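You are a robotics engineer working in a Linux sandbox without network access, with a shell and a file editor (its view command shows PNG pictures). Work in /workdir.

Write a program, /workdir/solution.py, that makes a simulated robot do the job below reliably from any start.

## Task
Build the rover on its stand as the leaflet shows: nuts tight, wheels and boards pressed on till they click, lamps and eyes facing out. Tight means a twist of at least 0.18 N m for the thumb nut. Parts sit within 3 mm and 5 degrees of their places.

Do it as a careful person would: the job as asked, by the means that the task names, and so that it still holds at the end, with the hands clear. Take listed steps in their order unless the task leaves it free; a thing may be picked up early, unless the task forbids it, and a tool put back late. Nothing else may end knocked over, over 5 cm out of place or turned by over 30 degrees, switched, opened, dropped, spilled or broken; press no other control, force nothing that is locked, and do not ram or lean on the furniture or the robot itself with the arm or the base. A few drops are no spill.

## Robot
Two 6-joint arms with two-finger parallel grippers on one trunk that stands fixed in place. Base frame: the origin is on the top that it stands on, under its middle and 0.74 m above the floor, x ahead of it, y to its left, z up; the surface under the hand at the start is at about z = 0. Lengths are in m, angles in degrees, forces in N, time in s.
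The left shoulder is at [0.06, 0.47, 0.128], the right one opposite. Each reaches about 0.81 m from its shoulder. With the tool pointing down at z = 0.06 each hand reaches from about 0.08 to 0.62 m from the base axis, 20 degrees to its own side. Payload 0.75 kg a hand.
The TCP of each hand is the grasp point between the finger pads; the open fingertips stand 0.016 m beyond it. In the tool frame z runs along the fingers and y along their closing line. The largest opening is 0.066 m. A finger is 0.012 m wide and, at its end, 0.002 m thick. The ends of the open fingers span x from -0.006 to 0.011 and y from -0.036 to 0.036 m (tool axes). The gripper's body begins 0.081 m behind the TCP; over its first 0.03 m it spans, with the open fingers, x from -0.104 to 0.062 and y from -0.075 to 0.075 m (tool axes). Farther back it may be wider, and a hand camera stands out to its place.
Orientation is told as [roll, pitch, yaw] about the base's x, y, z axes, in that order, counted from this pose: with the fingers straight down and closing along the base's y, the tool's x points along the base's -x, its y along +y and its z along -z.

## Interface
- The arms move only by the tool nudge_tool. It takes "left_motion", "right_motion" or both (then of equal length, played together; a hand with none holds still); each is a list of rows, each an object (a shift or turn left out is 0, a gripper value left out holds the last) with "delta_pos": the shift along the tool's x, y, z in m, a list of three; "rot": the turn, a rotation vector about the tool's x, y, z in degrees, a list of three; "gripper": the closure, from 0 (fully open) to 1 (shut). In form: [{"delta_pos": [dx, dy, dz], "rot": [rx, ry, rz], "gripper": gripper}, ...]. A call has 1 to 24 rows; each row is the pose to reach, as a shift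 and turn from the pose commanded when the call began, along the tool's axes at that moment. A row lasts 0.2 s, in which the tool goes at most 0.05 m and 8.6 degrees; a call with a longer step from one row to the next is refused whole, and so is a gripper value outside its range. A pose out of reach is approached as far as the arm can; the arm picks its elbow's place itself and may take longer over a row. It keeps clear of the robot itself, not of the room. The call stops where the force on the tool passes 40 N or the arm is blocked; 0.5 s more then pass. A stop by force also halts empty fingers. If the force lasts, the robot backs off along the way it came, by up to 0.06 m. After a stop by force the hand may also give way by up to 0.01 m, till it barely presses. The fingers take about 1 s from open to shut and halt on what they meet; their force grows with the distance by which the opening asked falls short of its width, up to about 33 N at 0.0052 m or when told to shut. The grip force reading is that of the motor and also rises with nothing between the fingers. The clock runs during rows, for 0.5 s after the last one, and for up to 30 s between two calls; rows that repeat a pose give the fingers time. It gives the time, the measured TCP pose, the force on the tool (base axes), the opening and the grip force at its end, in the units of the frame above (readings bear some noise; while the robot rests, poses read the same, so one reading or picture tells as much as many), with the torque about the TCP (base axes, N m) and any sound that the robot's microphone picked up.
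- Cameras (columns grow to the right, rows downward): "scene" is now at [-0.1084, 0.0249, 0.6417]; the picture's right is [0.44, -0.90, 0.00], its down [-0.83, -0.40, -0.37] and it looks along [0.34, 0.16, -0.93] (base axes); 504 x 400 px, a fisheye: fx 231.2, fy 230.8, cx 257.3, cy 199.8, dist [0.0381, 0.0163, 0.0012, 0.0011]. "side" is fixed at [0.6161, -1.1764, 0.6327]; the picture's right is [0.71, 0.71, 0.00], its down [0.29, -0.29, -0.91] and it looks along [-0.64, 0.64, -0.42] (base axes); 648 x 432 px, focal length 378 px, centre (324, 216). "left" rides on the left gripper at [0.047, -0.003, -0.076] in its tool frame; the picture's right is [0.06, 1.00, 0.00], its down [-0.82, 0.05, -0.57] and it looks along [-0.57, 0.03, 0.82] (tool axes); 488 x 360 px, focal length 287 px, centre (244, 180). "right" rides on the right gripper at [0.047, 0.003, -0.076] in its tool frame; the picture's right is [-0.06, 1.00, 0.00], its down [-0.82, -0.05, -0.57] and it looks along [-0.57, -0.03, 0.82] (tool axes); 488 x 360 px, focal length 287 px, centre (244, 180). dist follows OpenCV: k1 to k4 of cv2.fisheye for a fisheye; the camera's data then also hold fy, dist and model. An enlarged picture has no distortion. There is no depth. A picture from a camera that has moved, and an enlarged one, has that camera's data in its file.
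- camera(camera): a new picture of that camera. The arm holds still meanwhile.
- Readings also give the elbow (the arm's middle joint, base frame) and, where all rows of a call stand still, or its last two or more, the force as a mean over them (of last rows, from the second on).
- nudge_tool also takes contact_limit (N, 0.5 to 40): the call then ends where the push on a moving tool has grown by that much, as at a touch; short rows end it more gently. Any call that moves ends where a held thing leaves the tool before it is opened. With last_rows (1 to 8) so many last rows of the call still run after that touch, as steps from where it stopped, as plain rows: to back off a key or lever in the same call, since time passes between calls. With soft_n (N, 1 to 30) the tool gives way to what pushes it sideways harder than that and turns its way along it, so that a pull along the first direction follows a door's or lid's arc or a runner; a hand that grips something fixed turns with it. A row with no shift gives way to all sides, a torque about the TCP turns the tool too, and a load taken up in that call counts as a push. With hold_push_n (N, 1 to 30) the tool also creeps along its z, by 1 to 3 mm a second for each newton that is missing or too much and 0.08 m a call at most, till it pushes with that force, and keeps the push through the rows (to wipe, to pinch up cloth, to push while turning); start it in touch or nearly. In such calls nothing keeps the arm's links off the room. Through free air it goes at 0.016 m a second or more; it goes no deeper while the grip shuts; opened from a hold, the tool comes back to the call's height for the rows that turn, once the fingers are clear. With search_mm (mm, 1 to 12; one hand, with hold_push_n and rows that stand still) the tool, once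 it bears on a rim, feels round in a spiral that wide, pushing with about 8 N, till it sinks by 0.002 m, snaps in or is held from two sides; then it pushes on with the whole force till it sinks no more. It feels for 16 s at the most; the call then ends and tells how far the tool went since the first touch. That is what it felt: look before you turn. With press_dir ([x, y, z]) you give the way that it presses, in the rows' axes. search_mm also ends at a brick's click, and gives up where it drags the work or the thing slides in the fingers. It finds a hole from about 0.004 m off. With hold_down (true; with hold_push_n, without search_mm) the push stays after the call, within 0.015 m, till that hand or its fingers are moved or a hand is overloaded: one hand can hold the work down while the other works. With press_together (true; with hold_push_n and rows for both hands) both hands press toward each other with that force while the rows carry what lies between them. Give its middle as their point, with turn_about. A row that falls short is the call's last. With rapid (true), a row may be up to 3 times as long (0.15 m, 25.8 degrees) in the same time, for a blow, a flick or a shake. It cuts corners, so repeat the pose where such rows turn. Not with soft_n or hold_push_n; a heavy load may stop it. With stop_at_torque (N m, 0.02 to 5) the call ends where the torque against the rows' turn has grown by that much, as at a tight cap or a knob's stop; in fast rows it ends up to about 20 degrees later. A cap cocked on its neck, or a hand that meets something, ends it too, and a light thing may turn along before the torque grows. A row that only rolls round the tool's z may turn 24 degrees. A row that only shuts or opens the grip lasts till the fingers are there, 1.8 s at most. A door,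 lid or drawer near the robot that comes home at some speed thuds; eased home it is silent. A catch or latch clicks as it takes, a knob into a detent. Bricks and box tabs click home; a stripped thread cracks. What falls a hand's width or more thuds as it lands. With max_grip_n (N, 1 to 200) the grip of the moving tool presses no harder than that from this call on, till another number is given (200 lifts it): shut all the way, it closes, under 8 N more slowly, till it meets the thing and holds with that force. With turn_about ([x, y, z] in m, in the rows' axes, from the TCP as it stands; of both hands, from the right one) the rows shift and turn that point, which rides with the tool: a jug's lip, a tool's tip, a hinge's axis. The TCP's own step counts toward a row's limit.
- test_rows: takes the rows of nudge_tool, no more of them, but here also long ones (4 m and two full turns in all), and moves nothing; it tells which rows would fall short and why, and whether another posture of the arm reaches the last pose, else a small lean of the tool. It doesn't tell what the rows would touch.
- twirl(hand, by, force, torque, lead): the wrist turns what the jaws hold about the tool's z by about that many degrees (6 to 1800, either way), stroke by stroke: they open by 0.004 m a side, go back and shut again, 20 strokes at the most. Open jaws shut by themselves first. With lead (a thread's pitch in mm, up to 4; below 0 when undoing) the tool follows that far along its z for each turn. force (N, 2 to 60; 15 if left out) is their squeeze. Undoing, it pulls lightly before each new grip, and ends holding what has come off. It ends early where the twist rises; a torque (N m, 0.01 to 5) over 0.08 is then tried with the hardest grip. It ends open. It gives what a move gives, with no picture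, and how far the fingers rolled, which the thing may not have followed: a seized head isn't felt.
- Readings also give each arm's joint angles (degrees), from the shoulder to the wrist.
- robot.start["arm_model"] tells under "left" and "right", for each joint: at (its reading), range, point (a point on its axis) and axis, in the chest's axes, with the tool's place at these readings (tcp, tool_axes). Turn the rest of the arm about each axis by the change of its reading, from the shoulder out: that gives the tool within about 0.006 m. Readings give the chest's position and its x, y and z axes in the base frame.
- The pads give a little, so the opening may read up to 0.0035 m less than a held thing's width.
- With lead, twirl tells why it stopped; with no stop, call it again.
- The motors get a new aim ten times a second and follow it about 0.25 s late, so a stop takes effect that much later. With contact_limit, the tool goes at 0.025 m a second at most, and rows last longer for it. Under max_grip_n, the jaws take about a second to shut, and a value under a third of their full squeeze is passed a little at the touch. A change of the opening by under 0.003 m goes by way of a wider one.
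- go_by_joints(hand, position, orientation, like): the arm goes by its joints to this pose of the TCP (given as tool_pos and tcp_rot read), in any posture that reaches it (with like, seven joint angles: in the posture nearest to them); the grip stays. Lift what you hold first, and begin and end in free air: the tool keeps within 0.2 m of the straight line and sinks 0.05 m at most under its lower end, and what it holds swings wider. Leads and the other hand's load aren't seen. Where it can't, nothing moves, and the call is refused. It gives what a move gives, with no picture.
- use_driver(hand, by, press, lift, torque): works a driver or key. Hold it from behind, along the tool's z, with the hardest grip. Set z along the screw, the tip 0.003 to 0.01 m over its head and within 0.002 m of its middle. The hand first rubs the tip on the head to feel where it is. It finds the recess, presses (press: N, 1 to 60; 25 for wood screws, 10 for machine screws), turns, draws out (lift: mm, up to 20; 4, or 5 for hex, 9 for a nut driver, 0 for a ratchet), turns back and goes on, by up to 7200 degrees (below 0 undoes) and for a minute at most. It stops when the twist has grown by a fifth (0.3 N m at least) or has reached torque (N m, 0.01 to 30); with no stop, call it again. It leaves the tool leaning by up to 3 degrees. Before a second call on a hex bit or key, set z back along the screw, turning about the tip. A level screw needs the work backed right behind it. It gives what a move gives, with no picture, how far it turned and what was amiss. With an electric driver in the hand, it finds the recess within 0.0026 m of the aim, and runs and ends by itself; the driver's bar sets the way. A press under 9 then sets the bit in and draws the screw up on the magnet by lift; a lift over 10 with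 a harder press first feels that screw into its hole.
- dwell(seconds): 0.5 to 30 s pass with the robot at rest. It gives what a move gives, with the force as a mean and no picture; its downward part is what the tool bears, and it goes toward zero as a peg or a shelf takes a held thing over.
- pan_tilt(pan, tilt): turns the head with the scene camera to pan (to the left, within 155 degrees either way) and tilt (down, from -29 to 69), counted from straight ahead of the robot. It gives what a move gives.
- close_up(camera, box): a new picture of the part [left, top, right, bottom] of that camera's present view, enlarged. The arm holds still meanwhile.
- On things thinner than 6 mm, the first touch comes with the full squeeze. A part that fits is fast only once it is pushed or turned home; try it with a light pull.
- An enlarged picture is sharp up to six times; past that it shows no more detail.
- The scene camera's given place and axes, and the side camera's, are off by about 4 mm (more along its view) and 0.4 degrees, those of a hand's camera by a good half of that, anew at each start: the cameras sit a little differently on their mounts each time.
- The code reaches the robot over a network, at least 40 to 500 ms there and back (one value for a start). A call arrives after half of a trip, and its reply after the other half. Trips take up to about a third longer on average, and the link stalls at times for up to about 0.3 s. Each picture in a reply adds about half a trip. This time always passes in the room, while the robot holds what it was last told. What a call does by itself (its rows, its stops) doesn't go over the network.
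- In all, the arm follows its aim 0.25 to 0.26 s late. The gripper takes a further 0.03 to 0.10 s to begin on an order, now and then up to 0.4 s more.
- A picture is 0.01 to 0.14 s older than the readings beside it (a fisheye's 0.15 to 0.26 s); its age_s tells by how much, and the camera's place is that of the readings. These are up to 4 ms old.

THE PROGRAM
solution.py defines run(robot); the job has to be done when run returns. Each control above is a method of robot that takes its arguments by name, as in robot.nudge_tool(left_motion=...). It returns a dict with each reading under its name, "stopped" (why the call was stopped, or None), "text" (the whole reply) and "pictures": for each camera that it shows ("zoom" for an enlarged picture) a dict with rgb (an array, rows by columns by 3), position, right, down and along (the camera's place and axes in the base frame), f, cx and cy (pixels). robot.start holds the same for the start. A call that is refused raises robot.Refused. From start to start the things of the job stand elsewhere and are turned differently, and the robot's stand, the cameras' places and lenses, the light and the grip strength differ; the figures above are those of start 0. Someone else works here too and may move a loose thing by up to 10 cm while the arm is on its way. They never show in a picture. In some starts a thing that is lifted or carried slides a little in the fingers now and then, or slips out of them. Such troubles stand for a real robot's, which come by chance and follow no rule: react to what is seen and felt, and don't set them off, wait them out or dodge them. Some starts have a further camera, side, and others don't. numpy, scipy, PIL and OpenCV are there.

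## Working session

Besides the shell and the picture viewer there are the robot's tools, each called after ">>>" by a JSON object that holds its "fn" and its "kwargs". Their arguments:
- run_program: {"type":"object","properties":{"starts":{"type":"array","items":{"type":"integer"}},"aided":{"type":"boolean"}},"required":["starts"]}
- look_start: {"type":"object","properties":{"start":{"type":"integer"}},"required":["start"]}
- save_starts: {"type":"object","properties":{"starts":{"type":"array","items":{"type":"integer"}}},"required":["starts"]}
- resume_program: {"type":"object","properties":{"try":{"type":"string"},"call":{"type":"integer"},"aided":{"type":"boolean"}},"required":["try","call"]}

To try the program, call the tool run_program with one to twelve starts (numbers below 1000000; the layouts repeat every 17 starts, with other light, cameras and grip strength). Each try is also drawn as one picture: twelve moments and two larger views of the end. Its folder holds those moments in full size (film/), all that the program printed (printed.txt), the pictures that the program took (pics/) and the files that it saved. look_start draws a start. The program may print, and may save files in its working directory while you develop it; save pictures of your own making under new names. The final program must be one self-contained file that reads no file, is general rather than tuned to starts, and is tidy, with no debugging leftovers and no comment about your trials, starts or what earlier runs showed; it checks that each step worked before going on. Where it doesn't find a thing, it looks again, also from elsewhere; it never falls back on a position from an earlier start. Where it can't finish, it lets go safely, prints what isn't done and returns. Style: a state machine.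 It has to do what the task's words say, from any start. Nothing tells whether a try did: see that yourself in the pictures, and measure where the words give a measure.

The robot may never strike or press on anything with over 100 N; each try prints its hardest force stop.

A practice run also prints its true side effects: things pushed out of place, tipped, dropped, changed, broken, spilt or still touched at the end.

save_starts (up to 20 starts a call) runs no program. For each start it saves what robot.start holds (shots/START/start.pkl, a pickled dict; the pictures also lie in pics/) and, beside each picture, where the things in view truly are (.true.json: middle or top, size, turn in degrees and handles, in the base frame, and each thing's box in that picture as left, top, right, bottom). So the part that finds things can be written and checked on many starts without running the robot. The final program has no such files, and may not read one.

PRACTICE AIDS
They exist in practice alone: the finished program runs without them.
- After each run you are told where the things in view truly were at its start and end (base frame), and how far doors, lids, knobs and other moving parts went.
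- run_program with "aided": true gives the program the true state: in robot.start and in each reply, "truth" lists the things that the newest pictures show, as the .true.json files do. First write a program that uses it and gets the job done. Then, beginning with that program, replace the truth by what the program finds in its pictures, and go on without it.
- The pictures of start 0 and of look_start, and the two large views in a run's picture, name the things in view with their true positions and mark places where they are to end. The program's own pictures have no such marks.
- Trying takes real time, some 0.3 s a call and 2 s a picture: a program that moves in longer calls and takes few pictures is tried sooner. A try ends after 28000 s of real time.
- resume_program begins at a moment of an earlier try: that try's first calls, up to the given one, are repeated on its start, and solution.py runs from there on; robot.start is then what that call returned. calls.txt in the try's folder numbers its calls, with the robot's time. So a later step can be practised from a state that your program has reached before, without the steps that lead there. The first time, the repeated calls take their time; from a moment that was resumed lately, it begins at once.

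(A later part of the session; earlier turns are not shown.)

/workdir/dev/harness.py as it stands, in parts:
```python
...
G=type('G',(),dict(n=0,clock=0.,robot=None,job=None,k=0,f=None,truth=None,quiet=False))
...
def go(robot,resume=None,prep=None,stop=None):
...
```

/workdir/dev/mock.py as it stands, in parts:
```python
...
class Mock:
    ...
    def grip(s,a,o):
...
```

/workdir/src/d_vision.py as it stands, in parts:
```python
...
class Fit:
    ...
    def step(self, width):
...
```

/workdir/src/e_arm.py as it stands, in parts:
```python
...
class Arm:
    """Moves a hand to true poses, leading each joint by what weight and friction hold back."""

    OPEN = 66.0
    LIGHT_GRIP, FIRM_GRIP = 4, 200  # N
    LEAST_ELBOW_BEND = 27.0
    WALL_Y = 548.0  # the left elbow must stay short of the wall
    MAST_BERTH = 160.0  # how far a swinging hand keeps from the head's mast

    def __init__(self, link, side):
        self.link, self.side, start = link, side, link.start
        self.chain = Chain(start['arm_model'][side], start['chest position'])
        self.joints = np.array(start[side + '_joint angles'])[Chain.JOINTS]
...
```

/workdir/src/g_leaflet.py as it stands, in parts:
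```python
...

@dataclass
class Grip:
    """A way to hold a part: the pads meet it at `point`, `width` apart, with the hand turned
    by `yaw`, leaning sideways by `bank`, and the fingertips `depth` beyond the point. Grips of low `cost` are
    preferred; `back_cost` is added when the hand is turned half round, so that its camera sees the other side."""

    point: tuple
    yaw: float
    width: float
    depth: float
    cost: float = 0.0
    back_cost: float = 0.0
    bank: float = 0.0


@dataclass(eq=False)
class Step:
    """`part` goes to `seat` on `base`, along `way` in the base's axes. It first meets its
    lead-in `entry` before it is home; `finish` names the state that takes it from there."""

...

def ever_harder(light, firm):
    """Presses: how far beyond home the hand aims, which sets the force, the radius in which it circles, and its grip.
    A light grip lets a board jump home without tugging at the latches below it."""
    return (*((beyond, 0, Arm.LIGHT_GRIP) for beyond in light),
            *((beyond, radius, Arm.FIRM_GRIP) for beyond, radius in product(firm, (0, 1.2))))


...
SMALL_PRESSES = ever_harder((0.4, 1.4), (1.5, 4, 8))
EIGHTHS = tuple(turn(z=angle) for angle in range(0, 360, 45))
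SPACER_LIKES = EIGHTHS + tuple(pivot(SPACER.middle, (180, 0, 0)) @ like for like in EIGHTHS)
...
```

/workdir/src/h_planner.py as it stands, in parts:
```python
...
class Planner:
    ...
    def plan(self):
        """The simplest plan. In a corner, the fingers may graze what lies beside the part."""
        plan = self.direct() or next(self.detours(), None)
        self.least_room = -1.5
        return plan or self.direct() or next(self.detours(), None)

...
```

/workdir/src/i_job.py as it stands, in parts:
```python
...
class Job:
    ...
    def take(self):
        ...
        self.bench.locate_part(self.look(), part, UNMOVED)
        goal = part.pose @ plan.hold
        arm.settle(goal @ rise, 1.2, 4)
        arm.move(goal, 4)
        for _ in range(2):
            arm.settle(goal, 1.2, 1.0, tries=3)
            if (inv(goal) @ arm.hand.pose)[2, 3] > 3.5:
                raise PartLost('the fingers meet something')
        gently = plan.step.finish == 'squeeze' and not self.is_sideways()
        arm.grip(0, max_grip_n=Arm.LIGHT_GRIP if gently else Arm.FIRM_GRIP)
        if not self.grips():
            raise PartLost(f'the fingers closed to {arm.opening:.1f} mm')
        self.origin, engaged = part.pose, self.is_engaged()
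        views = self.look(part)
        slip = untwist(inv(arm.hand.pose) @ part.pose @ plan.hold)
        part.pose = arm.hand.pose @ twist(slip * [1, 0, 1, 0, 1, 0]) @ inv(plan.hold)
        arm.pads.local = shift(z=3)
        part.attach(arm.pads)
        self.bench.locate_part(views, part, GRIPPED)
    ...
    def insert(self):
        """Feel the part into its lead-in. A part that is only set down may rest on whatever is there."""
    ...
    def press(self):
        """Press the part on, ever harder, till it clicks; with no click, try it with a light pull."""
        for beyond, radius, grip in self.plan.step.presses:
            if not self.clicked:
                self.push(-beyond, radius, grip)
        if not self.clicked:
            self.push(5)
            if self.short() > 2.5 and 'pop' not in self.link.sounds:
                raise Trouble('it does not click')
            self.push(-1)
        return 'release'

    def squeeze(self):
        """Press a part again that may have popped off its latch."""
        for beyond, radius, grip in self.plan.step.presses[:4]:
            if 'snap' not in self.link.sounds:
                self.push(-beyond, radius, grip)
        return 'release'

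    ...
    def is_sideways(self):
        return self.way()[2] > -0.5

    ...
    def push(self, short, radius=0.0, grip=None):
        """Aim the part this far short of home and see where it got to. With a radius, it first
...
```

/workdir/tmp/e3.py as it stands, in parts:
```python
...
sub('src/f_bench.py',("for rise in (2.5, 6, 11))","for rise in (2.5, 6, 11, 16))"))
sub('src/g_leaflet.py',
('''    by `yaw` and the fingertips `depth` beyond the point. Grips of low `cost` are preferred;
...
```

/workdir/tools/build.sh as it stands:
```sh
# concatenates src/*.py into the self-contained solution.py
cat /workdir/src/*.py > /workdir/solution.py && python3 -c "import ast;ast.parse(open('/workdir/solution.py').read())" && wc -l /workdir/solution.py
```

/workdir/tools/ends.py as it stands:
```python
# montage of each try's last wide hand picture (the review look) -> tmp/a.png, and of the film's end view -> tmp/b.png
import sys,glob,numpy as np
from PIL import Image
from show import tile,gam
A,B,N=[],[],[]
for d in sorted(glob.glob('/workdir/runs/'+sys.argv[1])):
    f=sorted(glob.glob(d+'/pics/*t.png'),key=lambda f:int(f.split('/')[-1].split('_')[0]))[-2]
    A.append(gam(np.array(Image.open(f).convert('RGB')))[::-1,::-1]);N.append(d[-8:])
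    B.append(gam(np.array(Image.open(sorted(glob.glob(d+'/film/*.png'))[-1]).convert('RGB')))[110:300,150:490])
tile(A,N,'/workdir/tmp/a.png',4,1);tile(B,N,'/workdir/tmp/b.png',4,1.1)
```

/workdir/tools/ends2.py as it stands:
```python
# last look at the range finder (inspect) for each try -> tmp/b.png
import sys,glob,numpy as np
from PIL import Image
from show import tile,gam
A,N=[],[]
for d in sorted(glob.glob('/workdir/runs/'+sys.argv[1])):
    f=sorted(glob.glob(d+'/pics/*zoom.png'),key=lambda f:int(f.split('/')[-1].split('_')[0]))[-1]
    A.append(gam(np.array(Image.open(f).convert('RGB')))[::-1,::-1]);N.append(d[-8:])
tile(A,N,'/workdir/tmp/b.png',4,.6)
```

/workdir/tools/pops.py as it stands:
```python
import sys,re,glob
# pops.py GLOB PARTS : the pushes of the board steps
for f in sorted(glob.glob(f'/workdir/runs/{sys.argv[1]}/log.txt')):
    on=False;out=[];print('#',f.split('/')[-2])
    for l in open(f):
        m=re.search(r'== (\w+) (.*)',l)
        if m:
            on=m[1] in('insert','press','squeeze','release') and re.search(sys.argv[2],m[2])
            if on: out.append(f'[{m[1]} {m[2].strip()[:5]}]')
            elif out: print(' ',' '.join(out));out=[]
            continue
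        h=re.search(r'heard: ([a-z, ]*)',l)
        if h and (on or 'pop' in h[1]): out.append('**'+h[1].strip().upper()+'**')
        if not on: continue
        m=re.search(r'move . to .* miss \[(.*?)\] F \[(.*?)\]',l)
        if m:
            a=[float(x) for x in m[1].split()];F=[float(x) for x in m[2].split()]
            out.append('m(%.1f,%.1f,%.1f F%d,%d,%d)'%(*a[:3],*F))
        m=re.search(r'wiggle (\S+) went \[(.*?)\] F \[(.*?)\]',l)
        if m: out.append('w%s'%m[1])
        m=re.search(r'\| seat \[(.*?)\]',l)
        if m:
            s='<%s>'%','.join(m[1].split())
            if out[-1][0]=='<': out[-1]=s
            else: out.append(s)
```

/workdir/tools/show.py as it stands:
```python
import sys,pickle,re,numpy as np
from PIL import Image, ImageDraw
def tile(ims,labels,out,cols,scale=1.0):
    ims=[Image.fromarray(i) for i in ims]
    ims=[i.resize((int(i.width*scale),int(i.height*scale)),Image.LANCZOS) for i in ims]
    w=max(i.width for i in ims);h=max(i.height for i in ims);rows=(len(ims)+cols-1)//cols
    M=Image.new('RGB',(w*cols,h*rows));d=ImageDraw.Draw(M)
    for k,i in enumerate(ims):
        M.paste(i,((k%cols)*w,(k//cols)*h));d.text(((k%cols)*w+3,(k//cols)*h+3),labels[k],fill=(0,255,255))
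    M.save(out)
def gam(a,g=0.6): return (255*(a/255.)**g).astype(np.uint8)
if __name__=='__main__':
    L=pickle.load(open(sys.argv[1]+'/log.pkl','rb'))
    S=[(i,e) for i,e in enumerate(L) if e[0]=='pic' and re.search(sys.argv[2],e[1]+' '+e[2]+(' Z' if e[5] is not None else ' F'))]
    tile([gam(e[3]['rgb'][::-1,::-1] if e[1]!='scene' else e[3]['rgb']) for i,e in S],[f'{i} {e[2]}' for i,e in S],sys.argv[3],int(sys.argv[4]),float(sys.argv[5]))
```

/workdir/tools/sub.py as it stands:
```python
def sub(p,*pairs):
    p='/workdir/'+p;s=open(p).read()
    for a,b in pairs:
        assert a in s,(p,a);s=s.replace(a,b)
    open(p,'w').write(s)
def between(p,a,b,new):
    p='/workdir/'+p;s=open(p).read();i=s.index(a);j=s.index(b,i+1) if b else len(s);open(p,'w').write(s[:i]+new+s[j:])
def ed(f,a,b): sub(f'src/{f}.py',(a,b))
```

>>> {"fn": "resume_program", "kwargs": {"try": "039_start123", "call": 894}}

```text
start 123: the program ran to its end; ended at 1328 s after 159 calls; force stops 0; side effects: none; picture: runs/049_start123/film.png
truly, at the start (base frame, m): build stand middle [0.157, -0.038, 0.02], turned -59.0 degrees; rover chassis middle [0.168, 0.292, 0.04], turned -85.0 degrees; battery pack middle [0.024, 0.296, 0.019], turned -85.0 degrees; rover deck middle [0.176, 0.19, 0.019], turned -85.0 degrees; range finder middle [0.068, -0.327, 0.018], turned -84.0 degrees; drive motor middle [0.221, -0.26, 0.015], turned 6.0 degrees; deck spacer middle [0.007, 0.216, 0.021], turned -85.0 degrees; light bar middle [0.012, -0.232, 0.013], turned -174.0 degrees; drive motor middle [0.215, -0.198, 0.015], turned 6.0 degrees; deck spacer middle [0.012, 0.164, 0.021], turned -85.0 degrees; light bar middle [0.02, -0.322, 0.013], turned -174.0 degrees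; drive wheel middle [0.137, -0.337, 0.034], turned 6.0 degrees; drive wheel middle [0.227, -0.329, 0.034], turned 5.0 degrees; thumb nut middle [0.055, 0.221, 0.011], turned -85.0 degrees; thumb nut middle [0.06, 0.169, 0.011], turned -85.0 degrees; computer module middle [0.127, -0.197, 0.012], turned -84.0 degrees
truly, at the end (base frame, m): build stand middle [0.161, -0.033, 0.02], turned -62.0 degrees; rover chassis middle [0.164, -0.031, 0.049], turned -63.0 degrees; battery pack middle [0.161, -0.033, 0.049], turned -63.0 degrees; rover deck middle [0.155, -0.036, 0.073], turned -63.0 degrees; range finder middle [0.068, -0.328, 0.018], turned -85.0 degrees; drive motor middle [0.153, 0.004, 0.045], turned 27.0 degrees; light bar middle [0.011, -0.233, 0.013], turned -175.0 degrees; drive motor middle [0.186, -0.061, 0.045], turned 27.0 degrees; light bar middle [0.02, -0.322, 0.013], turned -175.0 degrees; drive wheel middle [0.126, 0.009, 0.045], turned 27.0 degrees; drive wheel middle [0.175, -0.085, 0.045], turned 27.0 degrees; thumb nut middle [0.113, -0.057, 0.079], turned -97.0 degrees; thumb nut middle [0.209, -0.008, 0.079], turned -95.0 degrees; computer module middle [0.161, -0.033, 0.08], turned -63.0 degrees; driver shield middle [0.161, -0.033, 0.091], turned -63.0 degrees; tilt module middle [0.145, -0.041, 0.099], turned -63.0 degrees
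Heard at the green board: snap.
so far ['snap']
after a hard press ['snap', 'pop', 'pop', 'snap']
Heard at the purple board: snap, pop, pop, snap.
Heard at the computer: snap.
Heard at the blue board: snap.
real 444 left 3
```

```bash
cd /workdir; python3 tools/pops.py '049*' 'comp|green|purple|blue' | cut -c1-700; grep "grip 0\|heard\|trouble" runs/049_start123/log.txt | cut -c1-110
```

```text
# 049_start123
  [press green] m(0.1,0.0,1.4 F0,1,5) <0.3,-0.1,0.4,0.2,-0.3,0.1> **SNAP** m(0.3,-0.2,1.4 F-3,-7,3) <0.4,-0.1,-0.4,0.2,-0.2,0.> [release green] m(-0.2,-0.9,-2.0 F1,1,-4)
  [insert purpl] m(-1.0,0.8,-0.5 F1,2,3) <-1.4,0.9,10.1,0.1,0.1,-0.1> m(-0.3,-0.2,-0.3 F0,2,4) m(-0.0,0.1,0.2 F1,2,4) <-0.4,-0.1,1.6,0.1,-0.,-0.2> [press purpl] **SNAP** m(-0.3,0.1,0.3 F-2,-6,4) <-0.6,-0.,0.5,-0.1,0.,-0.1> [release purpl] **POP, POP** m(0.2,0.7,5.0 F0,3,15) **SNAP** <-0.3,0.3,0.6,0.2,-0.3,0.2> m(0.5,-1.3,-1.6 F0,2,-6)
  [squeeze compu] m(-0.1,-0.3,0.6 F3,8,5) m(0.0,-0.1,1.4 F1,2,8) **SNAP** m(0.1,-0.1,4.7 F1,2,16) [release compu] m(-0.6,-1.2,-1.4 F0,1,-5)
  [insert blue ] m(-0.8,-0.5,-0.1 F0,1,4) <-1.5,-0.3,11.2,-0.,0.6,0.1> m(-0.3,-1.0,-0.8 F-1,0,2) m(-0.1,0.9,-0.7 F-2,-8,-1) m(-0.5,0.7,0.6 F2,12,0) m(0.3,-0.2,0.4 F2,5,-1) m(-0.0,-0.1,0.7 F0,2,3) <-0.9,-0.2,2.5,-0.1,0.2,-0.2> [press blue ] m(-0.0,0.1,1.4 F0,1,4) <-0.3,0.3,1.7,0.1,-0.,-0.2> m(0.1,0.2,2.2 F1,2,4) <-0.3,0.2,1.5,0.2,-0.,0.1> **SNAP** m(0.1,-0.1,1.1 F-2,-5,4) <-0.5,0.,0.7,0.1,0.,-0.> [release blue ] m(0.1,-0.7,-1.4 F1,2,-5)
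 875   1162 grip 0 -> 29.8 5.0 went [ 0.1 0. 0.1 0. -0.1 0. ]
 880   1168 grip 0 -> 29.8 5.0 went [ 0.5 0.3 0.1 0.1 -0.2 0. ]
 881   1169 >> nudge_tool heard: snap
 903   1194 grip 0 -> 21.2 32.3 went [-0.6 -0.5 -1. -0.2 0. -0.1]
 918   1212 grip 0 -> 21.7 5.1 went [ 0.2 0.4 -0. 0.1 -0.1 0. ]
 919   1213 >> nudge_tool heard: snap
 923   1217 grip 0 -> 21.2 32.0 went [ 0.2 0.2 -0. 0.1 -0. -0. ]
 924   1219 >> nudge_tool heard: pop, pop
 925   1220 >> nudge_tool heard: snap
 945   1242 grip 0 -> 29.8 3.7 went [-0.6 0.2 -2.5 -0.2 0.3 -0. ]
 948   1245 grip 0 -> 29.8 4.0 went [-0.1 -0.1 -0. -0.1 0.1 -0. ]
 953   1250 grip 0 -> 29.8 3.3 went [-0.1 -0.1 -0. -0. -0.1 -0. ]
 958   1255 grip 0 -> 29.1 30.9 went [-0.1 0. 0. 0. -0.1 0. ]
 959   1256 >> nudge_tool heard: snap
 981   1281 grip 0 -> 21.2 33.1 went [ 0. -0.9 -0.8 -0.2 0. 0. ]
 999   1302 grip 0 -> 21.7 5.1 went [ 0.2 0.3 0.2 0.1 -0.1 0. ]
1004   1307 grip 0 -> 21.7 4.8 went [ 0.2 -0.2 -0. 0. -0.1 -0. ]
1009   1312 grip 0 -> 21.5 31.7 went [ 0.2 0. 0.3 0. -0.1 0. ]
1010   1313 >> nudge_tool heard: snap
```

```bash
cd /workdir; head -30 src/a_geometry.py | grep -n import; cat > /tmp/e.py <<'E'
from sub import *
between('src/g_leaflet.py',"def ever_harder","EIGHTHS = ",'''@dataclass
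class Press:
    """The hand aims `beyond` home, which sets the force, after circling within `radius`, with a `grip` in N."""

    beyond: float
    radius: float = 0.0
    grip: float = Arm.FIRM_GRIP


def firm_presses(*beyonds):
    return tuple(Press(beyond, radius) for beyond, radius in product(beyonds, (0, 1.2)))


# A light grip lets a board jump home without tugging at the latches below it.
LIGHT_PRESSES = (Press(0.6, grip=4), Press(1.2, grip=6), Press(1.8, grip=9))
BOARD_PRESSES = LIGHT_PRESSES + firm_presses(5, 9, 13)
SMALL_PRESSES = LIGHT_PRESSES + firm_presses(1.5, 4, 8)
WHEEL_PRESSES = firm_presses(1.5, 3, 4.5)
''')
ed('e_arm',"LIGHT_GRIP, FIRM_GRIP = 4, 200  # N","FIRM_GRIP = 200  # N: no limit")
ed('i_job',"""        gently = plan.step.finish == 'squeeze' and not self.is_sideways()
        arm.grip(0, max_grip_n=Arm.LIGHT_GRIP if gently else Arm.FIRM_GRIP)
""","""        arm.grip(0, max_grip_n=plan.step.presses[0].grip if plan.step.finish == 'squeeze' else Arm.FIRM_GRIP)
""")
ed('i_job',"""        for beyond, radius, grip in self.plan.step.presses:
            if not self.clicked:
                self.push(-beyond, radius, grip)""","""        for press in self.plan.step.presses:
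            if not self.clicked:
                self.push(-press.beyond, press.radius, press.grip)""")
ed('i_job',"""        for beyond, radius, grip in self.plan.step.presses[:4]:
            if 'snap' not in self.link.sounds:
                self.push(-beyond, radius, grip)""","""        for press in self.plan.step.presses[:-4]:
            if 'snap' not in self.link.sounds:
                self.push(-press.beyond, press.radius, press.grip)""")
ed('i_job','"""Press a part again that may have popped off its latch."""','"""Press a part again that may have popped off its latch, short of the hardest presses."""')
E
cd tools; PYTHONPATH=. python3 /tmp/e.py; cd ../dev; timeout 500 python3 mock.py 3 'comp|board' | tail; cd ..; cat > solution.py <<'E'
import sys
sys.path.insert(0,'/workdir/dev')
import harness
def run(robot): harness.go(robot,stop=lambda J:harness.G.clock>1900 or J.setbacks>4 or J.todo[0].part=='left light bar')
E
```

```text
8:import copy
9:import re
10:from contextlib import suppress
11:from dataclasses import dataclass, replace
12:from itertools import product
13:from operator import itemgetter
15:import cv2
16:import numpy as np
17:from scipy.spatial import ConvexHull
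18:from scipy.spatial.transform import Rotation
Heard at the computer: snap.
Heard at the green board: snap, pop.
Heard at the computer: snap.
Heard at the purple board: snap.
Heard at the blue board: snap.
The rover is built.
real 24 left 0
```

```bash
cd /workdir; sh tools/build.sh; python3 -m pyflakes solution.py 2>&1 | head; awk 'length>120' solution.py | wc -l; cp solution.py old/solution_050.py; rm -rf old/src_050; cp -r src old/src_050; wc -l solution.py
```

```text
2295 /workdir/solution.py
python3.13: No module named pyflakes
0
2295 solution.py
```

>>> {"fn": "run_program", "kwargs": {"starts": [159,160,161,162,163,164,165,166,167,168,169,170]}}

```text
start 159: the program ran to its end; ended at 1217 s after 1188 calls; force stops 0; side effects: none; picture: runs/050_start159/film.png
truly, at the start (base frame, m): build stand middle [0.159, 0.02, 0.02], turned -71.0 degrees; rover chassis middle [0.193, 0.276, 0.04], turned -88.0 degrees; battery pack middle [0.049, 0.287, 0.019], turned -88.0 degrees; rover deck middle [0.195, 0.173, 0.019], turned -88.0 degrees; range finder middle [0.057, -0.309, 0.018], turned -99.0 degrees; drive motor middle [0.222, -0.283, 0.015], turned -9.0 degrees; deck spacer middle [0.028, 0.209, 0.021], turned -88.0 degrees; light bar middle [0.026, -0.202, 0.013], turned 171.0 degrees; drive motor middle [0.232, -0.222, 0.015], turned -9.0 degrees; deck spacer middle [0.03, 0.157, 0.021], turned -88.0 degrees; light bar middle [0.011, -0.291, 0.013], turned 171.0 degrees; drive wheel middle [0.121, -0.336, 0.034], turned -9.0 degrees; drive wheel middle [0.21, -0.351, 0.034], turned -9.0 degrees; thumb nut middle [0.076, 0.21, 0.011], turned -88.0 degrees; thumb nut middle [0.078, 0.159, 0.011], turned -88.0 degrees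; computer module middle [0.146, -0.198, 0.012], turned -99.0 degrees
truly, at the end (base frame, m): build stand middle [0.158, 0.017, 0.02], turned -70.0 degrees; rover chassis middle [0.161, 0.018, 0.049], turned -70.0 degrees; battery pack middle [0.158, 0.017, 0.049], turned -70.0 degrees; rover deck middle [0.151, 0.015, 0.073], turned -70.0 degrees; range finder middle [0.083, -0.01, 0.085], turned -70.0 degrees; drive motor middle [0.154, 0.054, 0.045], turned 20.0 degrees; light bar middle [0.149, 0.04, 0.08], turned 110.0 degrees; drive motor middle [0.179, -0.014, 0.045], turned 20.0 degrees; deck spacer middle [0.208, 0.036, 0.051], turned -70.0 degrees; light bar middle [0.165, -0.005, 0.08], turned -70.0 degrees; drive wheel middle [0.129, 0.063, 0.045], turned 20.0 degrees; drive wheel middle [0.165, -0.037, 0.045], turned 20.0 degrees; thumb nut middle [0.107, -0.002, 0.079], turned -104.0 degrees; thumb nut middle [0.209, 0.036, 0.079], turned -99.0 degrees; computer module middle [0.157, 0.017, 0.08], turned -70.0 degrees; driver shield middle [0.157, 0.017, 0.091], turned -70.0 degrees
Heard at the right wheel: snap.
Heard at the left wheel: snap.
The rear nut is tight at 0.32 N m.
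The front nut is tight at 0.31 N m.
Heard at the computer: snap.
Heard at the green board: snap.
Heard at the purple board: snap.
Heard at the blue board: snap.
The rover is built.

start 160: the program ran to its end; ended at 1318 s after 1339 calls; force stops 0; side effects: none; picture: runs/050_start160/film.png
truly, at the start (base frame, m): build stand middle [0.188, -0.049, 0.02], turned -98.0 degrees; rover chassis middle [0.173, 0.282, 0.04], turned -92.0 degrees; battery pack middle [0.031, 0.304, 0.019], turned -92.0 degrees; rover deck middle [0.168, 0.179, 0.019], turned -92.0 degrees; range finder middle [0.087, -0.326, 0.018], turned -89.0 degrees; drive motor middle [0.244, -0.27, 0.015], turned 1.0 degrees; deck spacer middle [0.004, 0.227, 0.021], turned -92.0 degrees; light bar middle [0.037, -0.228, 0.013], turned -179.0 degrees; drive motor middle [0.243, -0.208, 0.015], turned 1.0 degrees; deck spacer middle [0.002, 0.175, 0.021], turned -92.0 degrees; light bar middle [0.039, -0.318, 0.013], turned -179.0 degrees; drive wheel middle [0.155, -0.341, 0.034], turned 1.0 degrees; drive wheel middle [0.245, -0.34, 0.034], turned 1.0 degrees; thumb nut middle [0.052, 0.225, 0.011], turned -92.0 degrees; thumb nut middle [0.05, 0.173, 0.011], turned -92.0 degrees; computer module middle [0.155, -0.201, 0.012], turned -89.0 degrees
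truly, at the end (base frame, m): build stand middle [0.188, -0.049, 0.02], turned -99.0 degrees; rover chassis middle [0.191, -0.049, 0.049], turned -99.0 degrees; battery pack middle [0.188, -0.048, 0.049], turned 81.0 degrees; rover deck middle [0.181, -0.048, 0.073], turned -99.0 degrees; range finder middle [0.109, -0.037, 0.085], turned -98.0 degrees; drive motor middle [0.203, -0.014, 0.045], turned -8.0 degrees; light bar middle [0.192, -0.024, 0.08], turned 81.0 degrees; drive motor middle [0.192, -0.086, 0.045], turned -9.0 degrees; light bar middle [0.185, -0.072, 0.08], turned -99.0 degrees; drive wheel middle [0.184, 0.005, 0.045], turned -8.0 degrees; drive wheel middle [0.168, -0.099, 0.045], turned -9.0 degrees; thumb nut middle [0.135, -0.041, 0.079], turned -130.0 degrees; thumb nut middle [0.242, -0.057, 0.079], turned 49.0 degrees; computer module middle [0.188, -0.049, 0.08], turned -99.0 degrees; driver shield middle [0.188, -0.049, 0.091], turned -99.0 degrees; tilt module middle [0.17, -0.046, 0.099], turned -99.0 degrees
Heard at the right wheel: snap.
Heard at the left wheel: snap.
The rear nut is tight at 0.30 N m.
The front nut is tight at 0.32 N m.
Heard at the computer: snap.
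Heard at the green board: snap.
Heard at the purple board: snap.
Heard at the blue board: snap.
The rover is built.

start 161: the program ran to its end; ended at 1282 s after 1206 calls; force stops 0; side effects: none; picture: runs/050_start161/film.png
truly, at the start (base frame, m): build stand middle [0.196, 0.0, 0.02], turned -75.0 degrees; rover chassis middle [0.195, 0.277, 0.04], turned -95.0 degrees; battery pack middle [0.054, 0.307, 0.019], turned -95.0 degrees; rover deck middle [0.184, 0.174, 0.019], turned -95.0 degrees; range finder middle [0.079, -0.333, 0.018], turned -93.0 degrees; drive motor middle [0.24, -0.288, 0.015], turned -3.0 degrees; deck spacer middle [0.023, 0.232, 0.021], turned -95.0 degrees; light bar middle [0.036, -0.23, 0.013], turned 177.0 degrees; drive motor middle [0.243, -0.226, 0.015], turned -3.0 degrees; deck spacer middle [0.018, 0.18, 0.021], turned -95.0 degrees; light bar middle [0.032, -0.32, 0.013], turned 177.0 degrees; drive wheel middle [0.146, -0.353, 0.034], turned -3.0 degrees; drive wheel middle [0.236, -0.358, 0.034], turned -3.0 degrees; thumb nut middle [0.071, 0.227, 0.011], turned -95.0 degrees; thumb nut middle [0.066, 0.175, 0.011], turned -95.0 degrees; computer module middle [0.155, -0.212, 0.012], turned -93.0 degrees
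truly, at the end (base frame, m): build stand middle [0.196, 0.0, 0.02], turned -75.0 degrees; rover chassis middle [0.199, 0.001, 0.049], turned -76.0 degrees; battery pack middle [0.196, 0.0, 0.049], turned -76.0 degrees; rover deck middle [0.189, -0.001, 0.073], turned -76.0 degrees; range finder middle [0.118, -0.018, 0.085], turned -76.0 degrees; drive motor middle [0.196, 0.038, 0.045], turned 14.0 degrees; deck spacer middle [0.144, -0.012, 0.051], turned -76.0 degrees; light bar middle [0.19, 0.024, 0.08], turned 104.0 degrees; drive motor middle [0.214, -0.032, 0.045], turned 15.0 degrees; deck spacer middle [0.248, 0.014, 0.051], turned -75.0 degrees; light bar middle [0.201, -0.023, 0.08], turned -76.0 degrees; drive wheel middle [0.171, 0.049, 0.045], turned 14.0 degrees; drive wheel middle [0.198, -0.054, 0.045], turned 15.0 degrees; thumb nut middle [0.144, -0.013, 0.079], turned -108.0 degrees; thumb nut middle [0.248, 0.014, 0.079], turned -107.0 degrees; computer module middle [0.195, 0.0, 0.08], turned -76.0 degrees
Heard at the right wheel: snap.
Heard at the left wheel: snap.
The rear nut is tight at 0.35 N m.
The front nut is tight at 0.30 N m.
Heard at the computer: snap.
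Heard at the green board: snap.
Heard at the purple board: snap.
Heard at the blue board: snap.
The rover is built.

start 162: the program ran to its end; ended at 1181 s after 1179 calls; force stops 0; side effects: none; picture: runs/050_start162/film.png
truly, at the start (base frame, m): build stand middle [0.198, 0.017, 0.02], turned -102.0 degrees; rover chassis middle [0.179, 0.304, 0.04], turned -86.0 degrees; battery pack middle [0.035, 0.312, 0.019], turned -86.0 degrees; rover deck middle [0.184, 0.201, 0.019], turned -86.0 degrees; range finder middle [0.064, -0.326, 0.018], turned -94.0 degrees; drive motor middle [0.225, -0.284, 0.015], turned -4.0 degrees; deck spacer middle [0.016, 0.232, 0.021], turned -86.0 degrees; light bar middle [0.023, -0.223, 0.013], turned 176.0 degrees; drive motor middle [0.229, -0.222, 0.015], turned -4.0 degrees; deck spacer middle [0.02, 0.18, 0.021], turned -86.0 degrees; light bar middle [0.017, -0.312, 0.013], turned 176.0 degrees; drive wheel middle [0.13, -0.347, 0.034], turned -4.0 degrees; drive wheel middle [0.22, -0.353, 0.034], turned -4.0 degrees; thumb nut middle [0.064, 0.235, 0.011], turned -86.0 degrees; thumb nut middle [0.068, 0.183, 0.011], turned -86.0 degrees; computer module middle [0.142, -0.206, 0.012], turned -94.0 degrees
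truly, at the end (base frame, m): build stand middle [0.197, 0.016, 0.02], turned -102.0 degrees; rover chassis middle [0.2, 0.015, 0.049], turned -102.0 degrees; battery pack middle [0.198, 0.016, 0.049], turned 78.0 degrees; rover deck middle [0.191, 0.017, 0.073], turned -102.0 degrees; range finder middle [0.12, 0.032, 0.085], turned -102.0 degrees; drive motor middle [0.214, 0.049, 0.045], turned -12.0 degrees; light bar middle [0.203, 0.039, 0.08], turned 78.0 degrees; drive motor middle [0.199, -0.022, 0.045], turned -11.0 degrees; deck spacer middle [0.25, 0.004, 0.051], turned -102.0 degrees; light bar middle [0.192, -0.008, 0.08], turned -102.0 degrees; drive wheel middle [0.196, 0.069, 0.045], turned -12.0 degrees; drive wheel middle [0.175, -0.035, 0.045], turned -11.0 degrees; thumb nut middle [0.145, 0.026, 0.079], turned -134.0 degrees; thumb nut middle [0.25, 0.004, 0.079], turned -129.0 degrees; computer module middle [0.197, 0.015, 0.08], turned -102.0 degrees; driver shield middle [0.197, 0.015, 0.091], turned -102.0 degrees
Setback (approach, left motor): it is not where it was
Heard at the right wheel: snap.
Heard at the left wheel: snap.
The rear nut is tight at 0.30 N m.
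The front nut is tight at 0.30 N m.
Heard at the computer: snap.
Heard at the green board: snap.
Heard at the purple board: snap.
Heard at the blue board: snap.
The rover is built.

start 163: the program ran to its end; ended at 1368 s after 1219 calls; force stops 0; side effects: none; picture: runs/050_start163/film.png
truly, at the start (base frame, m): build stand middle [0.168, -0.039, 0.02], turned -70.0 degrees; rover chassis middle [0.191, 0.297, 0.04], turned -90.0 degrees; battery pack middle [0.048, 0.314, 0.019], turned -90.0 degrees; rover deck middle [0.189, 0.194, 0.019], turned -90.0 degrees; range finder middle [0.088, -0.326, 0.018], turned -90.0 degrees; drive motor middle [0.247, -0.273, 0.015], turned 0.0 degrees; deck spacer middle [0.024, 0.236, 0.021], turned -90.0 degrees; light bar middle [0.041, -0.226, 0.013], turned -180.0 degrees; drive motor middle [0.247, -0.211, 0.015], turned 0.0 degrees; deck spacer middle [0.024, 0.184, 0.021], turned -90.0 degrees; light bar middle [0.041, -0.316, 0.013], turned -180.0 degrees; drive wheel middle [0.156, -0.342, 0.034], turned 0.0 degrees; drive wheel middle [0.246, -0.342, 0.034], turned 0.0 degrees; thumb nut middle [0.072, 0.236, 0.011], turned -90.0 degrees; thumb nut middle [0.072, 0.184, 0.011], turned -90.0 degrees; computer module middle [0.159, -0.201, 0.012], turned -90.0 degrees
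truly, at the end (base frame, m): build stand middle [0.168, -0.039, 0.02], turned -70.0 degrees; rover chassis middle [0.171, -0.038, 0.049], turned -70.0 degrees; battery pack middle [0.168, -0.039, 0.049], turned -70.0 degrees; rover deck middle [0.162, -0.041, 0.073], turned -70.0 degrees; range finder middle [0.094, -0.065, 0.085], turned -71.0 degrees; drive motor middle [0.164, -0.002, 0.045], turned 20.0 degrees; light bar middle [0.16, -0.016, 0.08], turned 110.0 degrees; drive motor middle [0.189, -0.07, 0.045], turned 20.0 degrees; light bar middle [0.177, -0.061, 0.08], turned -70.0 degrees; drive wheel middle [0.139, 0.007, 0.045], turned 20.0 degrees; drive wheel middle [0.175, -0.093, 0.045], turned 20.0 degrees; thumb nut middle [0.117, -0.057, 0.079], turned -148.0 degrees; thumb nut middle [0.219, -0.021, 0.079], turned -101.0 degrees; computer module middle [0.168, -0.039, 0.08], turned -70.0 degrees; driver shield middle [0.168, -0.039, 0.091], turned -70.0 degrees; tilt module middle [0.151, -0.045, 0.099], turned -70.0 degrees
Heard at the right wheel: snap.
Heard at the left wheel: snap.
The rear nut is tight at 0.30 N m.
The front nut is tight at 0.31 N m.
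Heard at the computer: snap.
Heard at the green board: snap.
Heard at the purple board: snap.
Heard at the blue board: snap.
The rover is built.

start 164: the program ran to its end; ended at 1597 s after 1191 calls; force stops 0; side effects: none; picture: runs/050_start164/film.png
truly, at the start (base frame, m): build stand middle [0.161, -0.036, 0.02], turned -72.0 degrees; rover chassis middle [0.191, 0.3, 0.04], turned -87.0 degrees; battery pack middle [0.047, 0.308, 0.019], turned -87.0 degrees; rover deck middle [0.196, 0.197, 0.019], turned -87.0 degrees; range finder middle [0.056, -0.325, 0.018], turned -95.0 degrees; drive motor middle [0.218, -0.288, 0.015], turned -5.0 degrees; deck spacer middle [0.028, 0.229, 0.021], turned -87.0 degrees; light bar middle [0.017, -0.221, 0.013], turned 175.0 degrees; drive motor middle [0.224, -0.226, 0.015], turned -5.0 degrees; deck spacer middle [0.031, 0.177, 0.021], turned -87.0 degrees; light bar middle [0.009, -0.311, 0.013], turned 175.0 degrees; drive wheel middle [0.122, -0.348, 0.034], turned -5.0 degrees; drive wheel middle [0.211, -0.357, 0.034], turned -5.0 degrees; thumb nut middle [0.076, 0.232, 0.011], turned -87.0 degrees; thumb nut middle [0.079, 0.18, 0.011], turned -87.0 degrees; computer module middle [0.137, -0.208, 0.012], turned -95.0 degrees
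truly, at the end (base frame, m): build stand middle [0.161, -0.036, 0.02], turned -72.0 degrees; rover chassis middle [0.164, -0.035, 0.049], turned -72.0 degrees; battery pack middle [0.161, -0.036, 0.049], turned -73.0 degrees; rover deck middle [0.154, -0.038, 0.073], turned -73.0 degrees; range finder middle [0.084, -0.059, 0.085], turned -72.0 degrees; drive motor middle [0.159, 0.001, 0.045], turned 18.0 degrees; deck spacer middle [0.109, -0.052, 0.051], turned -51.0 degrees; light bar middle [0.153, -0.013, 0.08], turned 107.0 degrees; drive motor middle [0.181, -0.068, 0.045], turned 18.0 degrees; deck spacer middle [0.212, -0.02, 0.051], turned -72.0 degrees; light bar middle [0.168, -0.059, 0.08], turned -73.0 degrees; drive wheel middle [0.134, 0.011, 0.045], turned 18.0 degrees; drive wheel middle [0.166, -0.09, 0.045], turned 18.0 degrees; thumb nut middle [0.11, -0.052, 0.079], turned -104.0 degrees; thumb nut middle [0.213, -0.02, 0.079], turned -100.0 degrees; computer module middle [0.16, -0.036, 0.08], turned -73.0 degrees
Heard at the right wheel: snap.
Heard at the left wheel: snap.
The rear nut is tight at 0.30 N m.
The front nut is tight at 0.30 N m.
Heard at the computer: snap.
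Heard at the green board: snap.
Heard at the purple board: snap.
Heard at the blue board: snap.
The rover is built.

start 165: the program ran to its end; ended at 1531 s after 1216 calls; force stops 0; side effects: none; picture: runs/050_start165/film.png
truly, at the start (base frame, m): build stand middle [0.18, 0.004, 0.02], turned -97.0 degrees; rover chassis middle [0.19, 0.305, 0.04], turned -85.0 degrees; battery pack middle [0.046, 0.308, 0.019], turned -85.0 degrees; rover deck middle [0.199, 0.202, 0.019], turned -85.0 degrees; range finder middle [0.082, -0.329, 0.018], turned -93.0 degrees; drive motor middle [0.244, -0.286, 0.015], turned -3.0 degrees; deck spacer middle [0.03, 0.228, 0.021], turned -85.0 degrees; light bar middle [0.041, -0.226, 0.013], turned 177.0 degrees; drive motor middle [0.247, -0.224, 0.015], turned -3.0 degrees; deck spacer middle [0.035, 0.176, 0.021], turned -85.0 degrees; light bar middle [0.036, -0.316, 0.013], turned 177.0 degrees; drive wheel middle [0.149, -0.349, 0.034], turned -3.0 degrees; drive wheel middle [0.239, -0.355, 0.034], turned -3.0 degrees; thumb nut middle [0.078, 0.233, 0.011], turned -85.0 degrees; thumb nut middle [0.083, 0.181, 0.011], turned -85.0 degrees; computer module middle [0.16, -0.209, 0.012], turned -93.0 degrees
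truly, at the end (base frame, m): build stand middle [0.18, 0.004, 0.02], turned -97.0 degrees; rover chassis middle [0.183, 0.004, 0.049], turned -98.0 degrees; battery pack middle [0.18, 0.004, 0.049], turned 82.0 degrees; rover deck middle [0.173, 0.005, 0.073], turned -98.0 degrees; range finder middle [0.101, 0.015, 0.085], turned -97.0 degrees; drive motor middle [0.194, 0.039, 0.045], turned -7.0 degrees; deck spacer middle [0.127, 0.011, 0.051], turned -98.0 degrees; light bar middle [0.183, 0.028, 0.08], turned 82.0 degrees; drive motor middle [0.184, -0.033, 0.045], turned -7.0 degrees; deck spacer middle [0.233, -0.004, 0.051], turned -97.0 degrees; light bar middle [0.176, -0.021, 0.08], turned -98.0 degrees; drive wheel middle [0.175, 0.058, 0.045], turned -7.0 degrees; drive wheel middle [0.162, -0.047, 0.045], turned -7.0 degrees; thumb nut middle [0.126, 0.011, 0.079], turned -130.0 degrees; thumb nut middle [0.233, -0.003, 0.079], turned -125.0 degrees; computer module middle [0.179, 0.004, 0.08], turned -98.0 degrees
Heard at the right wheel: snap.
Heard at the left wheel: snap.
The rear nut is tight at 0.30 N m.
The front nut is tight at 0.31 N m.
Heard at the computer: snap.
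Heard at the green board: snap.
Heard at the purple board: snap.
Heard at the blue board: snap.
The rover is built.

start 166: the program ran to its end; ended at 1192 s after 1197 calls; force stops 0; side effects: none; picture: runs/050_start166/film.png
truly, at the start (base frame, m): build stand middle [0.177, 0.008, 0.02], turned -83.0 degrees; rover chassis middle [0.163, 0.283, 0.04], turned -86.0 degrees; battery pack middle [0.019, 0.289, 0.019], turned -86.0 degrees; rover deck middle [0.169, 0.18, 0.019], turned -86.0 degrees; range finder middle [0.055, -0.325, 0.018], turned -94.0 degrees; drive motor middle [0.217, -0.285, 0.015], turned -4.0 degrees; deck spacer middle [0.0, 0.21, 0.021], turned -86.0 degrees; light bar middle [0.016, -0.222, 0.013], turned 176.0 degrees; drive motor middle [0.222, -0.223, 0.015], turned -4.0 degrees; deck spacer middle [0.004, 0.158, 0.021], turned -86.0 degrees; light bar middle [0.009, -0.311, 0.013], turned 176.0 degrees; drive wheel middle [0.122, -0.347, 0.034], turned -4.0 degrees; drive wheel middle [0.211, -0.355, 0.034], turned -4.0 degrees; thumb nut middle [0.048, 0.213, 0.011], turned -86.0 degrees; thumb nut middle [0.052, 0.161, 0.011], turned -86.0 degrees; computer module middle [0.135, -0.207, 0.012], turned -94.0 degrees
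truly, at the end (base frame, m): build stand middle [0.176, 0.009, 0.02], turned -83.0 degrees; rover chassis middle [0.179, 0.009, 0.049], turned -83.0 degrees; battery pack middle [0.176, 0.009, 0.049], turned -83.0 degrees; rover deck middle [0.17, 0.008, 0.073], turned -83.0 degrees; range finder middle [0.097, -0.001, 0.085], turned -83.0 degrees; drive motor middle [0.181, 0.046, 0.045], turned 7.0 degrees; light bar middle [0.174, 0.033, 0.08], turned 97.0 degrees; drive motor middle [0.19, -0.026, 0.045], turned 7.0 degrees; light bar middle [0.179, -0.016, 0.08], turned -83.0 degrees; drive wheel middle [0.158, 0.06, 0.045], turned 7.0 degrees; drive wheel middle [0.171, -0.045, 0.045], turned 7.0 degrees; thumb nut middle [0.122, 0.002, 0.079], turned -115.0 degrees; thumb nut middle [0.23, 0.015, 0.079], turned -117.0 degrees; computer module middle [0.176, 0.009, 0.08], turned -83.0 degrees; driver shield middle [0.176, 0.009, 0.091], turned -83.0 degrees; tilt module middle [0.158, 0.006, 0.099], turned -83.0 degrees
Heard at the right wheel: snap.
Setback (insert, left wheel): the hand does not see what it should
Heard at the left wheel: snap.
The rear nut is tight at 0.37 N m.
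The front nut is tight at 0.34 N m.
Heard at the computer: snap.
Heard at the green board: snap, pop.
Heard at the computer: snap.
Heard at the purple board: snap.
Heard at the blue board: snap.
The rover is built.

start 167: the program ran to its end; ended at 1654 s after 1247 calls; force stops 0; side effects: none; picture: runs/050_start167/film.png
truly, at the start (base frame, m): build stand middle [0.194, -0.044, 0.02], turned -89.0 degrees; rover chassis middle [0.183, 0.27, 0.04], turned -95.0 degrees; battery pack middle [0.042, 0.3, 0.019], turned -95.0 degrees; rover deck middle [0.172, 0.168, 0.019], turned -95.0 degrees; range finder middle [0.068, -0.32, 0.018], turned -85.0 degrees; drive motor middle [0.221, -0.253, 0.015], turned 5.0 degrees; deck spacer middle [0.011, 0.225, 0.021], turned -95.0 degrees; light bar middle [0.012, -0.225, 0.013], turned -175.0 degrees; drive motor middle [0.215, -0.191, 0.015], turned 5.0 degrees; deck spacer middle [0.006, 0.173, 0.021], turned -95.0 degrees; light bar middle [0.02, -0.314, 0.013], turned -175.0 degrees; drive wheel middle [0.137, -0.33, 0.034], turned 5.0 degrees; drive wheel middle [0.227, -0.322, 0.034], turned 5.0 degrees; thumb nut middle [0.059, 0.22, 0.011], turned -95.0 degrees; thumb nut middle [0.054, 0.169, 0.011], turned -95.0 degrees; computer module middle [0.127, -0.19, 0.012], turned -85.0 degrees
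truly, at the end (base frame, m): build stand middle [0.243, 0.017, 0.02], turned -94.0 degrees; rover chassis middle [0.246, 0.016, 0.049], turned -94.0 degrees; battery pack middle [0.243, 0.016, 0.049], turned 86.0 degrees; rover deck middle [0.236, 0.017, 0.073], turned -95.0 degrees; range finder middle [0.164, 0.023, 0.085], turned -95.0 degrees; drive motor middle [0.255, 0.052, 0.045], turned -4.0 degrees; light bar middle [0.245, 0.041, 0.08], turned 85.0 degrees; drive motor middle [0.25, -0.021, 0.045], turned -4.0 degrees; light bar middle [0.24, -0.008, 0.08], turned -94.0 degrees; drive wheel middle [0.235, 0.07, 0.045], turned -4.0 degrees; drive wheel middle [0.228, -0.036, 0.045], turned -4.0 degrees; thumb nut middle [0.189, 0.02, 0.079], turned 172.0 degrees; thumb nut middle [0.297, 0.012, 0.079], turned -129.0 degrees; computer module middle [0.243, 0.016, 0.08], turned -95.0 degrees; driver shield middle [0.243, 0.016, 0.091], turned -94.0 degrees; tilt module middle [0.225, 0.018, 0.099], turned -95.0 degrees
Setback (acquaint, chassis): the hand does not see what it should
Heard at the right wheel: snap.
Heard at the left wheel: snap.
The rear nut is tight at 0.36 N m.
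The front nut is tight at 0.36 N m.
Heard at the computer: snap.
Heard at the green board: snap.
Heard at the purple board: snap.
Heard at the blue board: snap.
The rover is built.

start 168: the program ran to its end; ended at 1182 s after 1133 calls; force stops 0; side effects: none; picture: runs/050_start168/film.png
truly, at the start (base frame, m): build stand middle [0.175, -0.045, 0.02], turned -86.0 degrees; rover chassis middle [0.176, 0.29, 0.04], turned -82.0 degrees; battery pack middle [0.032, 0.287, 0.019], turned -82.0 degrees; rover deck middle [0.189, 0.187, 0.019], turned -82.0 degrees; range finder middle [0.07, -0.308, 0.018], turned -92.0 degrees; drive motor middle [0.23, -0.26, 0.015], turned -2.0 degrees; deck spacer middle [0.019, 0.206, 0.021], turned -82.0 degrees; light bar middle [0.025, -0.207, 0.013], turned 178.0 degrees; drive motor middle [0.231, -0.198, 0.015], turned -2.0 degrees; deck spacer middle [0.026, 0.155, 0.021], turned -82.0 degrees; light bar middle [0.022, -0.297, 0.013], turned 178.0 degrees; drive wheel middle [0.137, -0.327, 0.034], turned -2.0 degrees; drive wheel middle [0.227, -0.33, 0.034], turned -2.0 degrees; thumb nut middle [0.067, 0.213, 0.011], turned -82.0 degrees; thumb nut middle [0.074, 0.161, 0.011], turned -82.0 degrees; computer module middle [0.144, -0.186, 0.012], turned -92.0 degrees
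truly, at the end (base frame, m): build stand middle [0.175, -0.045, 0.02], turned -86.0 degrees; rover chassis middle [0.178, -0.045, 0.049], turned -86.0 degrees; battery pack middle [0.175, -0.045, 0.049], turned -86.0 degrees; rover deck middle [0.168, -0.045, 0.073], turned -86.0 degrees; range finder middle [0.095, -0.05, 0.085], turned -86.0 degrees; drive motor middle [0.181, -0.008, 0.045], turned 4.0 degrees; light bar middle [0.173, -0.02, 0.08], turned 94.0 degrees; drive motor middle [0.187, -0.081, 0.045], turned 5.0 degrees; light bar middle [0.176, -0.07, 0.08], turned -86.0 degrees; drive wheel middle [0.159, 0.007, 0.045], turned 4.0 degrees; drive wheel middle [0.167, -0.099, 0.045], turned 5.0 degrees; thumb nut middle [0.121, -0.049, 0.079], turned -117.0 degrees; thumb nut middle [0.229, -0.042, 0.079], turned -117.0 degrees; computer module middle [0.174, -0.045, 0.08], turned -86.0 degrees; driver shield middle [0.174, -0.045, 0.091], turned -86.0 degrees; tilt module middle [0.156, -0.046, 0.099], turned -86.0 degrees
Heard at the right wheel: snap.
Heard at the left wheel: snap.
The rear nut is tight at 0.34 N m.
The front nut is tight at 0.31 N m.
Heard at the computer: snap.
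Heard at the green board: snap.
Heard at the purple board: snap.
Heard at the blue board: snap.
The rover is built.

start 169: the program ran to its end; ended at 1322 s after 1269 calls; force stops 0; side effects: none; picture: runs/050_start169/film.png
truly, at the start (base frame, m): build stand middle [0.144, -0.021, 0.02], turned -101.0 degrees; rover chassis middle [0.177, 0.288, 0.04], turned -80.0 degrees; battery pack middle [0.033, 0.28, 0.019], turned -80.0 degrees; rover deck middle [0.193, 0.186, 0.019], turned -80.0 degrees; range finder middle [0.061, -0.316, 0.018], turned -97.0 degrees; drive motor middle [0.225, -0.284, 0.015], turned -7.0 degrees; deck spacer middle [0.023, 0.199, 0.021], turned -80.0 degrees; light bar middle [0.026, -0.211, 0.013], turned 173.0 degrees; drive motor middle [0.232, -0.222, 0.015], turned -7.0 degrees; deck spacer middle [0.032, 0.148, 0.021], turned -80.0 degrees; light bar middle [0.015, -0.301, 0.013], turned 173.0 degrees; drive wheel middle [0.126, -0.341, 0.034], turned -7.0 degrees; drive wheel middle [0.215, -0.353, 0.034], turned -7.0 degrees; thumb nut middle [0.07, 0.207, 0.011], turned -80.0 degrees; thumb nut middle [0.079, 0.156, 0.011], turned -80.0 degrees; computer module middle [0.146, -0.202, 0.012], turned -97.0 degrees
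truly, at the end (base frame, m): build stand middle [0.144, -0.021, 0.02], turned -102.0 degrees; rover chassis middle [0.147, -0.022, 0.049], turned -102.0 degrees; battery pack middle [0.144, -0.021, 0.049], turned 78.0 degrees; rover deck middle [0.137, -0.02, 0.073], turned -102.0 degrees; range finder middle [0.066, -0.005, 0.085], turned -102.0 degrees; drive motor middle [0.16, 0.013, 0.045], turned -12.0 degrees; light bar middle [0.148, 0.002, 0.08], turned 78.0 degrees; drive motor middle [0.145, -0.059, 0.045], turned -12.0 degrees; light bar middle [0.138, -0.045, 0.08], turned -102.0 degrees; drive wheel middle [0.143, 0.033, 0.045], turned -12.0 degrees; drive wheel middle [0.121, -0.071, 0.045], turned -12.0 degrees; thumb nut middle [0.091, -0.01, 0.079], turned -136.0 degrees; thumb nut middle [0.197, -0.032, 0.079], turned -133.0 degrees; computer module middle [0.143, -0.021, 0.08], turned -101.0 degrees; driver shield middle [0.143, -0.021, 0.091], turned -102.0 degrees; tilt module middle [0.125, -0.018, 0.099], turned -102.0 degrees
Setback (bring, chassis): stopped in row 13 (left hand): the held thing left the tool; the commanded pose is now the measured one
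Heard at the right wheel: snap.
Heard at the left wheel: snap.
The rear nut is tight at 0.30 N m.
The front nut is tight at 0.36 N m.
Heard at the computer: snap.
Heard at the green board: snap.
Heard at the purple board: snap.
Heard at the blue board: snap.
The rover is built.

start 170: the program ran to its end; ended at 1470 s after 1247 calls; force stops 0; side effects: none; picture: runs/050_start170/film.png
truly, at the start (base frame, m): build stand middle [0.198, -0.036, 0.02], turned -124.0 degrees; rover chassis middle [0.183, 0.283, 0.04], turned -98.0 degrees; battery pack middle [0.044, 0.32, 0.019], turned -98.0 degrees; rover deck middle [0.167, 0.181, 0.019], turned -98.0 degrees; range finder middle [0.074, -0.323, 0.018], turned -92.0 degrees; drive motor middle [0.234, -0.275, 0.015], turned -2.0 degrees; deck spacer middle [0.009, 0.246, 0.021], turned -98.0 degrees; light bar middle [0.03, -0.221, 0.013], turned 178.0 degrees; drive motor middle [0.236, -0.213, 0.015], turned -2.0 degrees; deck spacer middle [0.002, 0.195, 0.021], turned -98.0 degrees; light bar middle [0.027, -0.311, 0.013], turned 178.0 degrees; drive wheel middle [0.141, -0.341, 0.034], turned -2.0 degrees; drive wheel middle [0.231, -0.345, 0.034], turned -2.0 degrees; thumb nut middle [0.057, 0.239, 0.011], turned -98.0 degrees; thumb nut middle [0.049, 0.188, 0.011], turned -98.0 degrees; computer module middle [0.148, -0.201, 0.012], turned -92.0 degrees
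truly, at the end (base frame, m): build stand middle [0.177, 0.028, 0.02], turned -123.0 degrees; rover chassis middle [0.179, 0.026, 0.049], turned -123.0 degrees; battery pack middle [0.177, 0.027, 0.049], turned 57.0 degrees; rover deck middle [0.171, 0.031, 0.073], turned -123.0 degrees; range finder middle [0.11, 0.071, 0.085], turned -123.0 degrees; drive motor middle [0.204, 0.053, 0.045], turned -33.0 degrees; deck spacer middle [0.132, 0.057, 0.051], turned -78.0 degrees; light bar middle [0.19, 0.048, 0.08], turned 57.0 degrees; drive motor middle [0.165, -0.008, 0.045], turned -33.0 degrees; deck spacer middle [0.222, -0.002, 0.051], turned -78.0 degrees; light bar middle [0.163, 0.008, 0.08], turned -123.0 degrees; drive wheel middle [0.196, 0.078, 0.045], turned -33.0 degrees; drive wheel middle [0.138, -0.011, 0.045], turned -33.0 degrees; thumb nut middle [0.132, 0.057, 0.079], turned 150.0 degrees; thumb nut middle [0.222, -0.002, 0.079], turned -158.0 degrees; computer module middle [0.177, 0.028, 0.08], turned -123.0 degrees
Setback (acquaint, chassis): the hand does not see what it should
Heard at the right wheel: snap.
Heard at the left wheel: snap.
The rear nut is tight at 0.34 N m.
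The front nut is tight at 0.29 N m.
Heard at the computer: snap.
Heard at the green board: snap.
Heard at the purple board: snap.
Heard at the blue board: snap.
The rover is built.
```

```bash
cd /workdir; cd tools; python3 ends.py '050_start*'; python3 ends2.py '050_start*'
```

```text
(no output)
```

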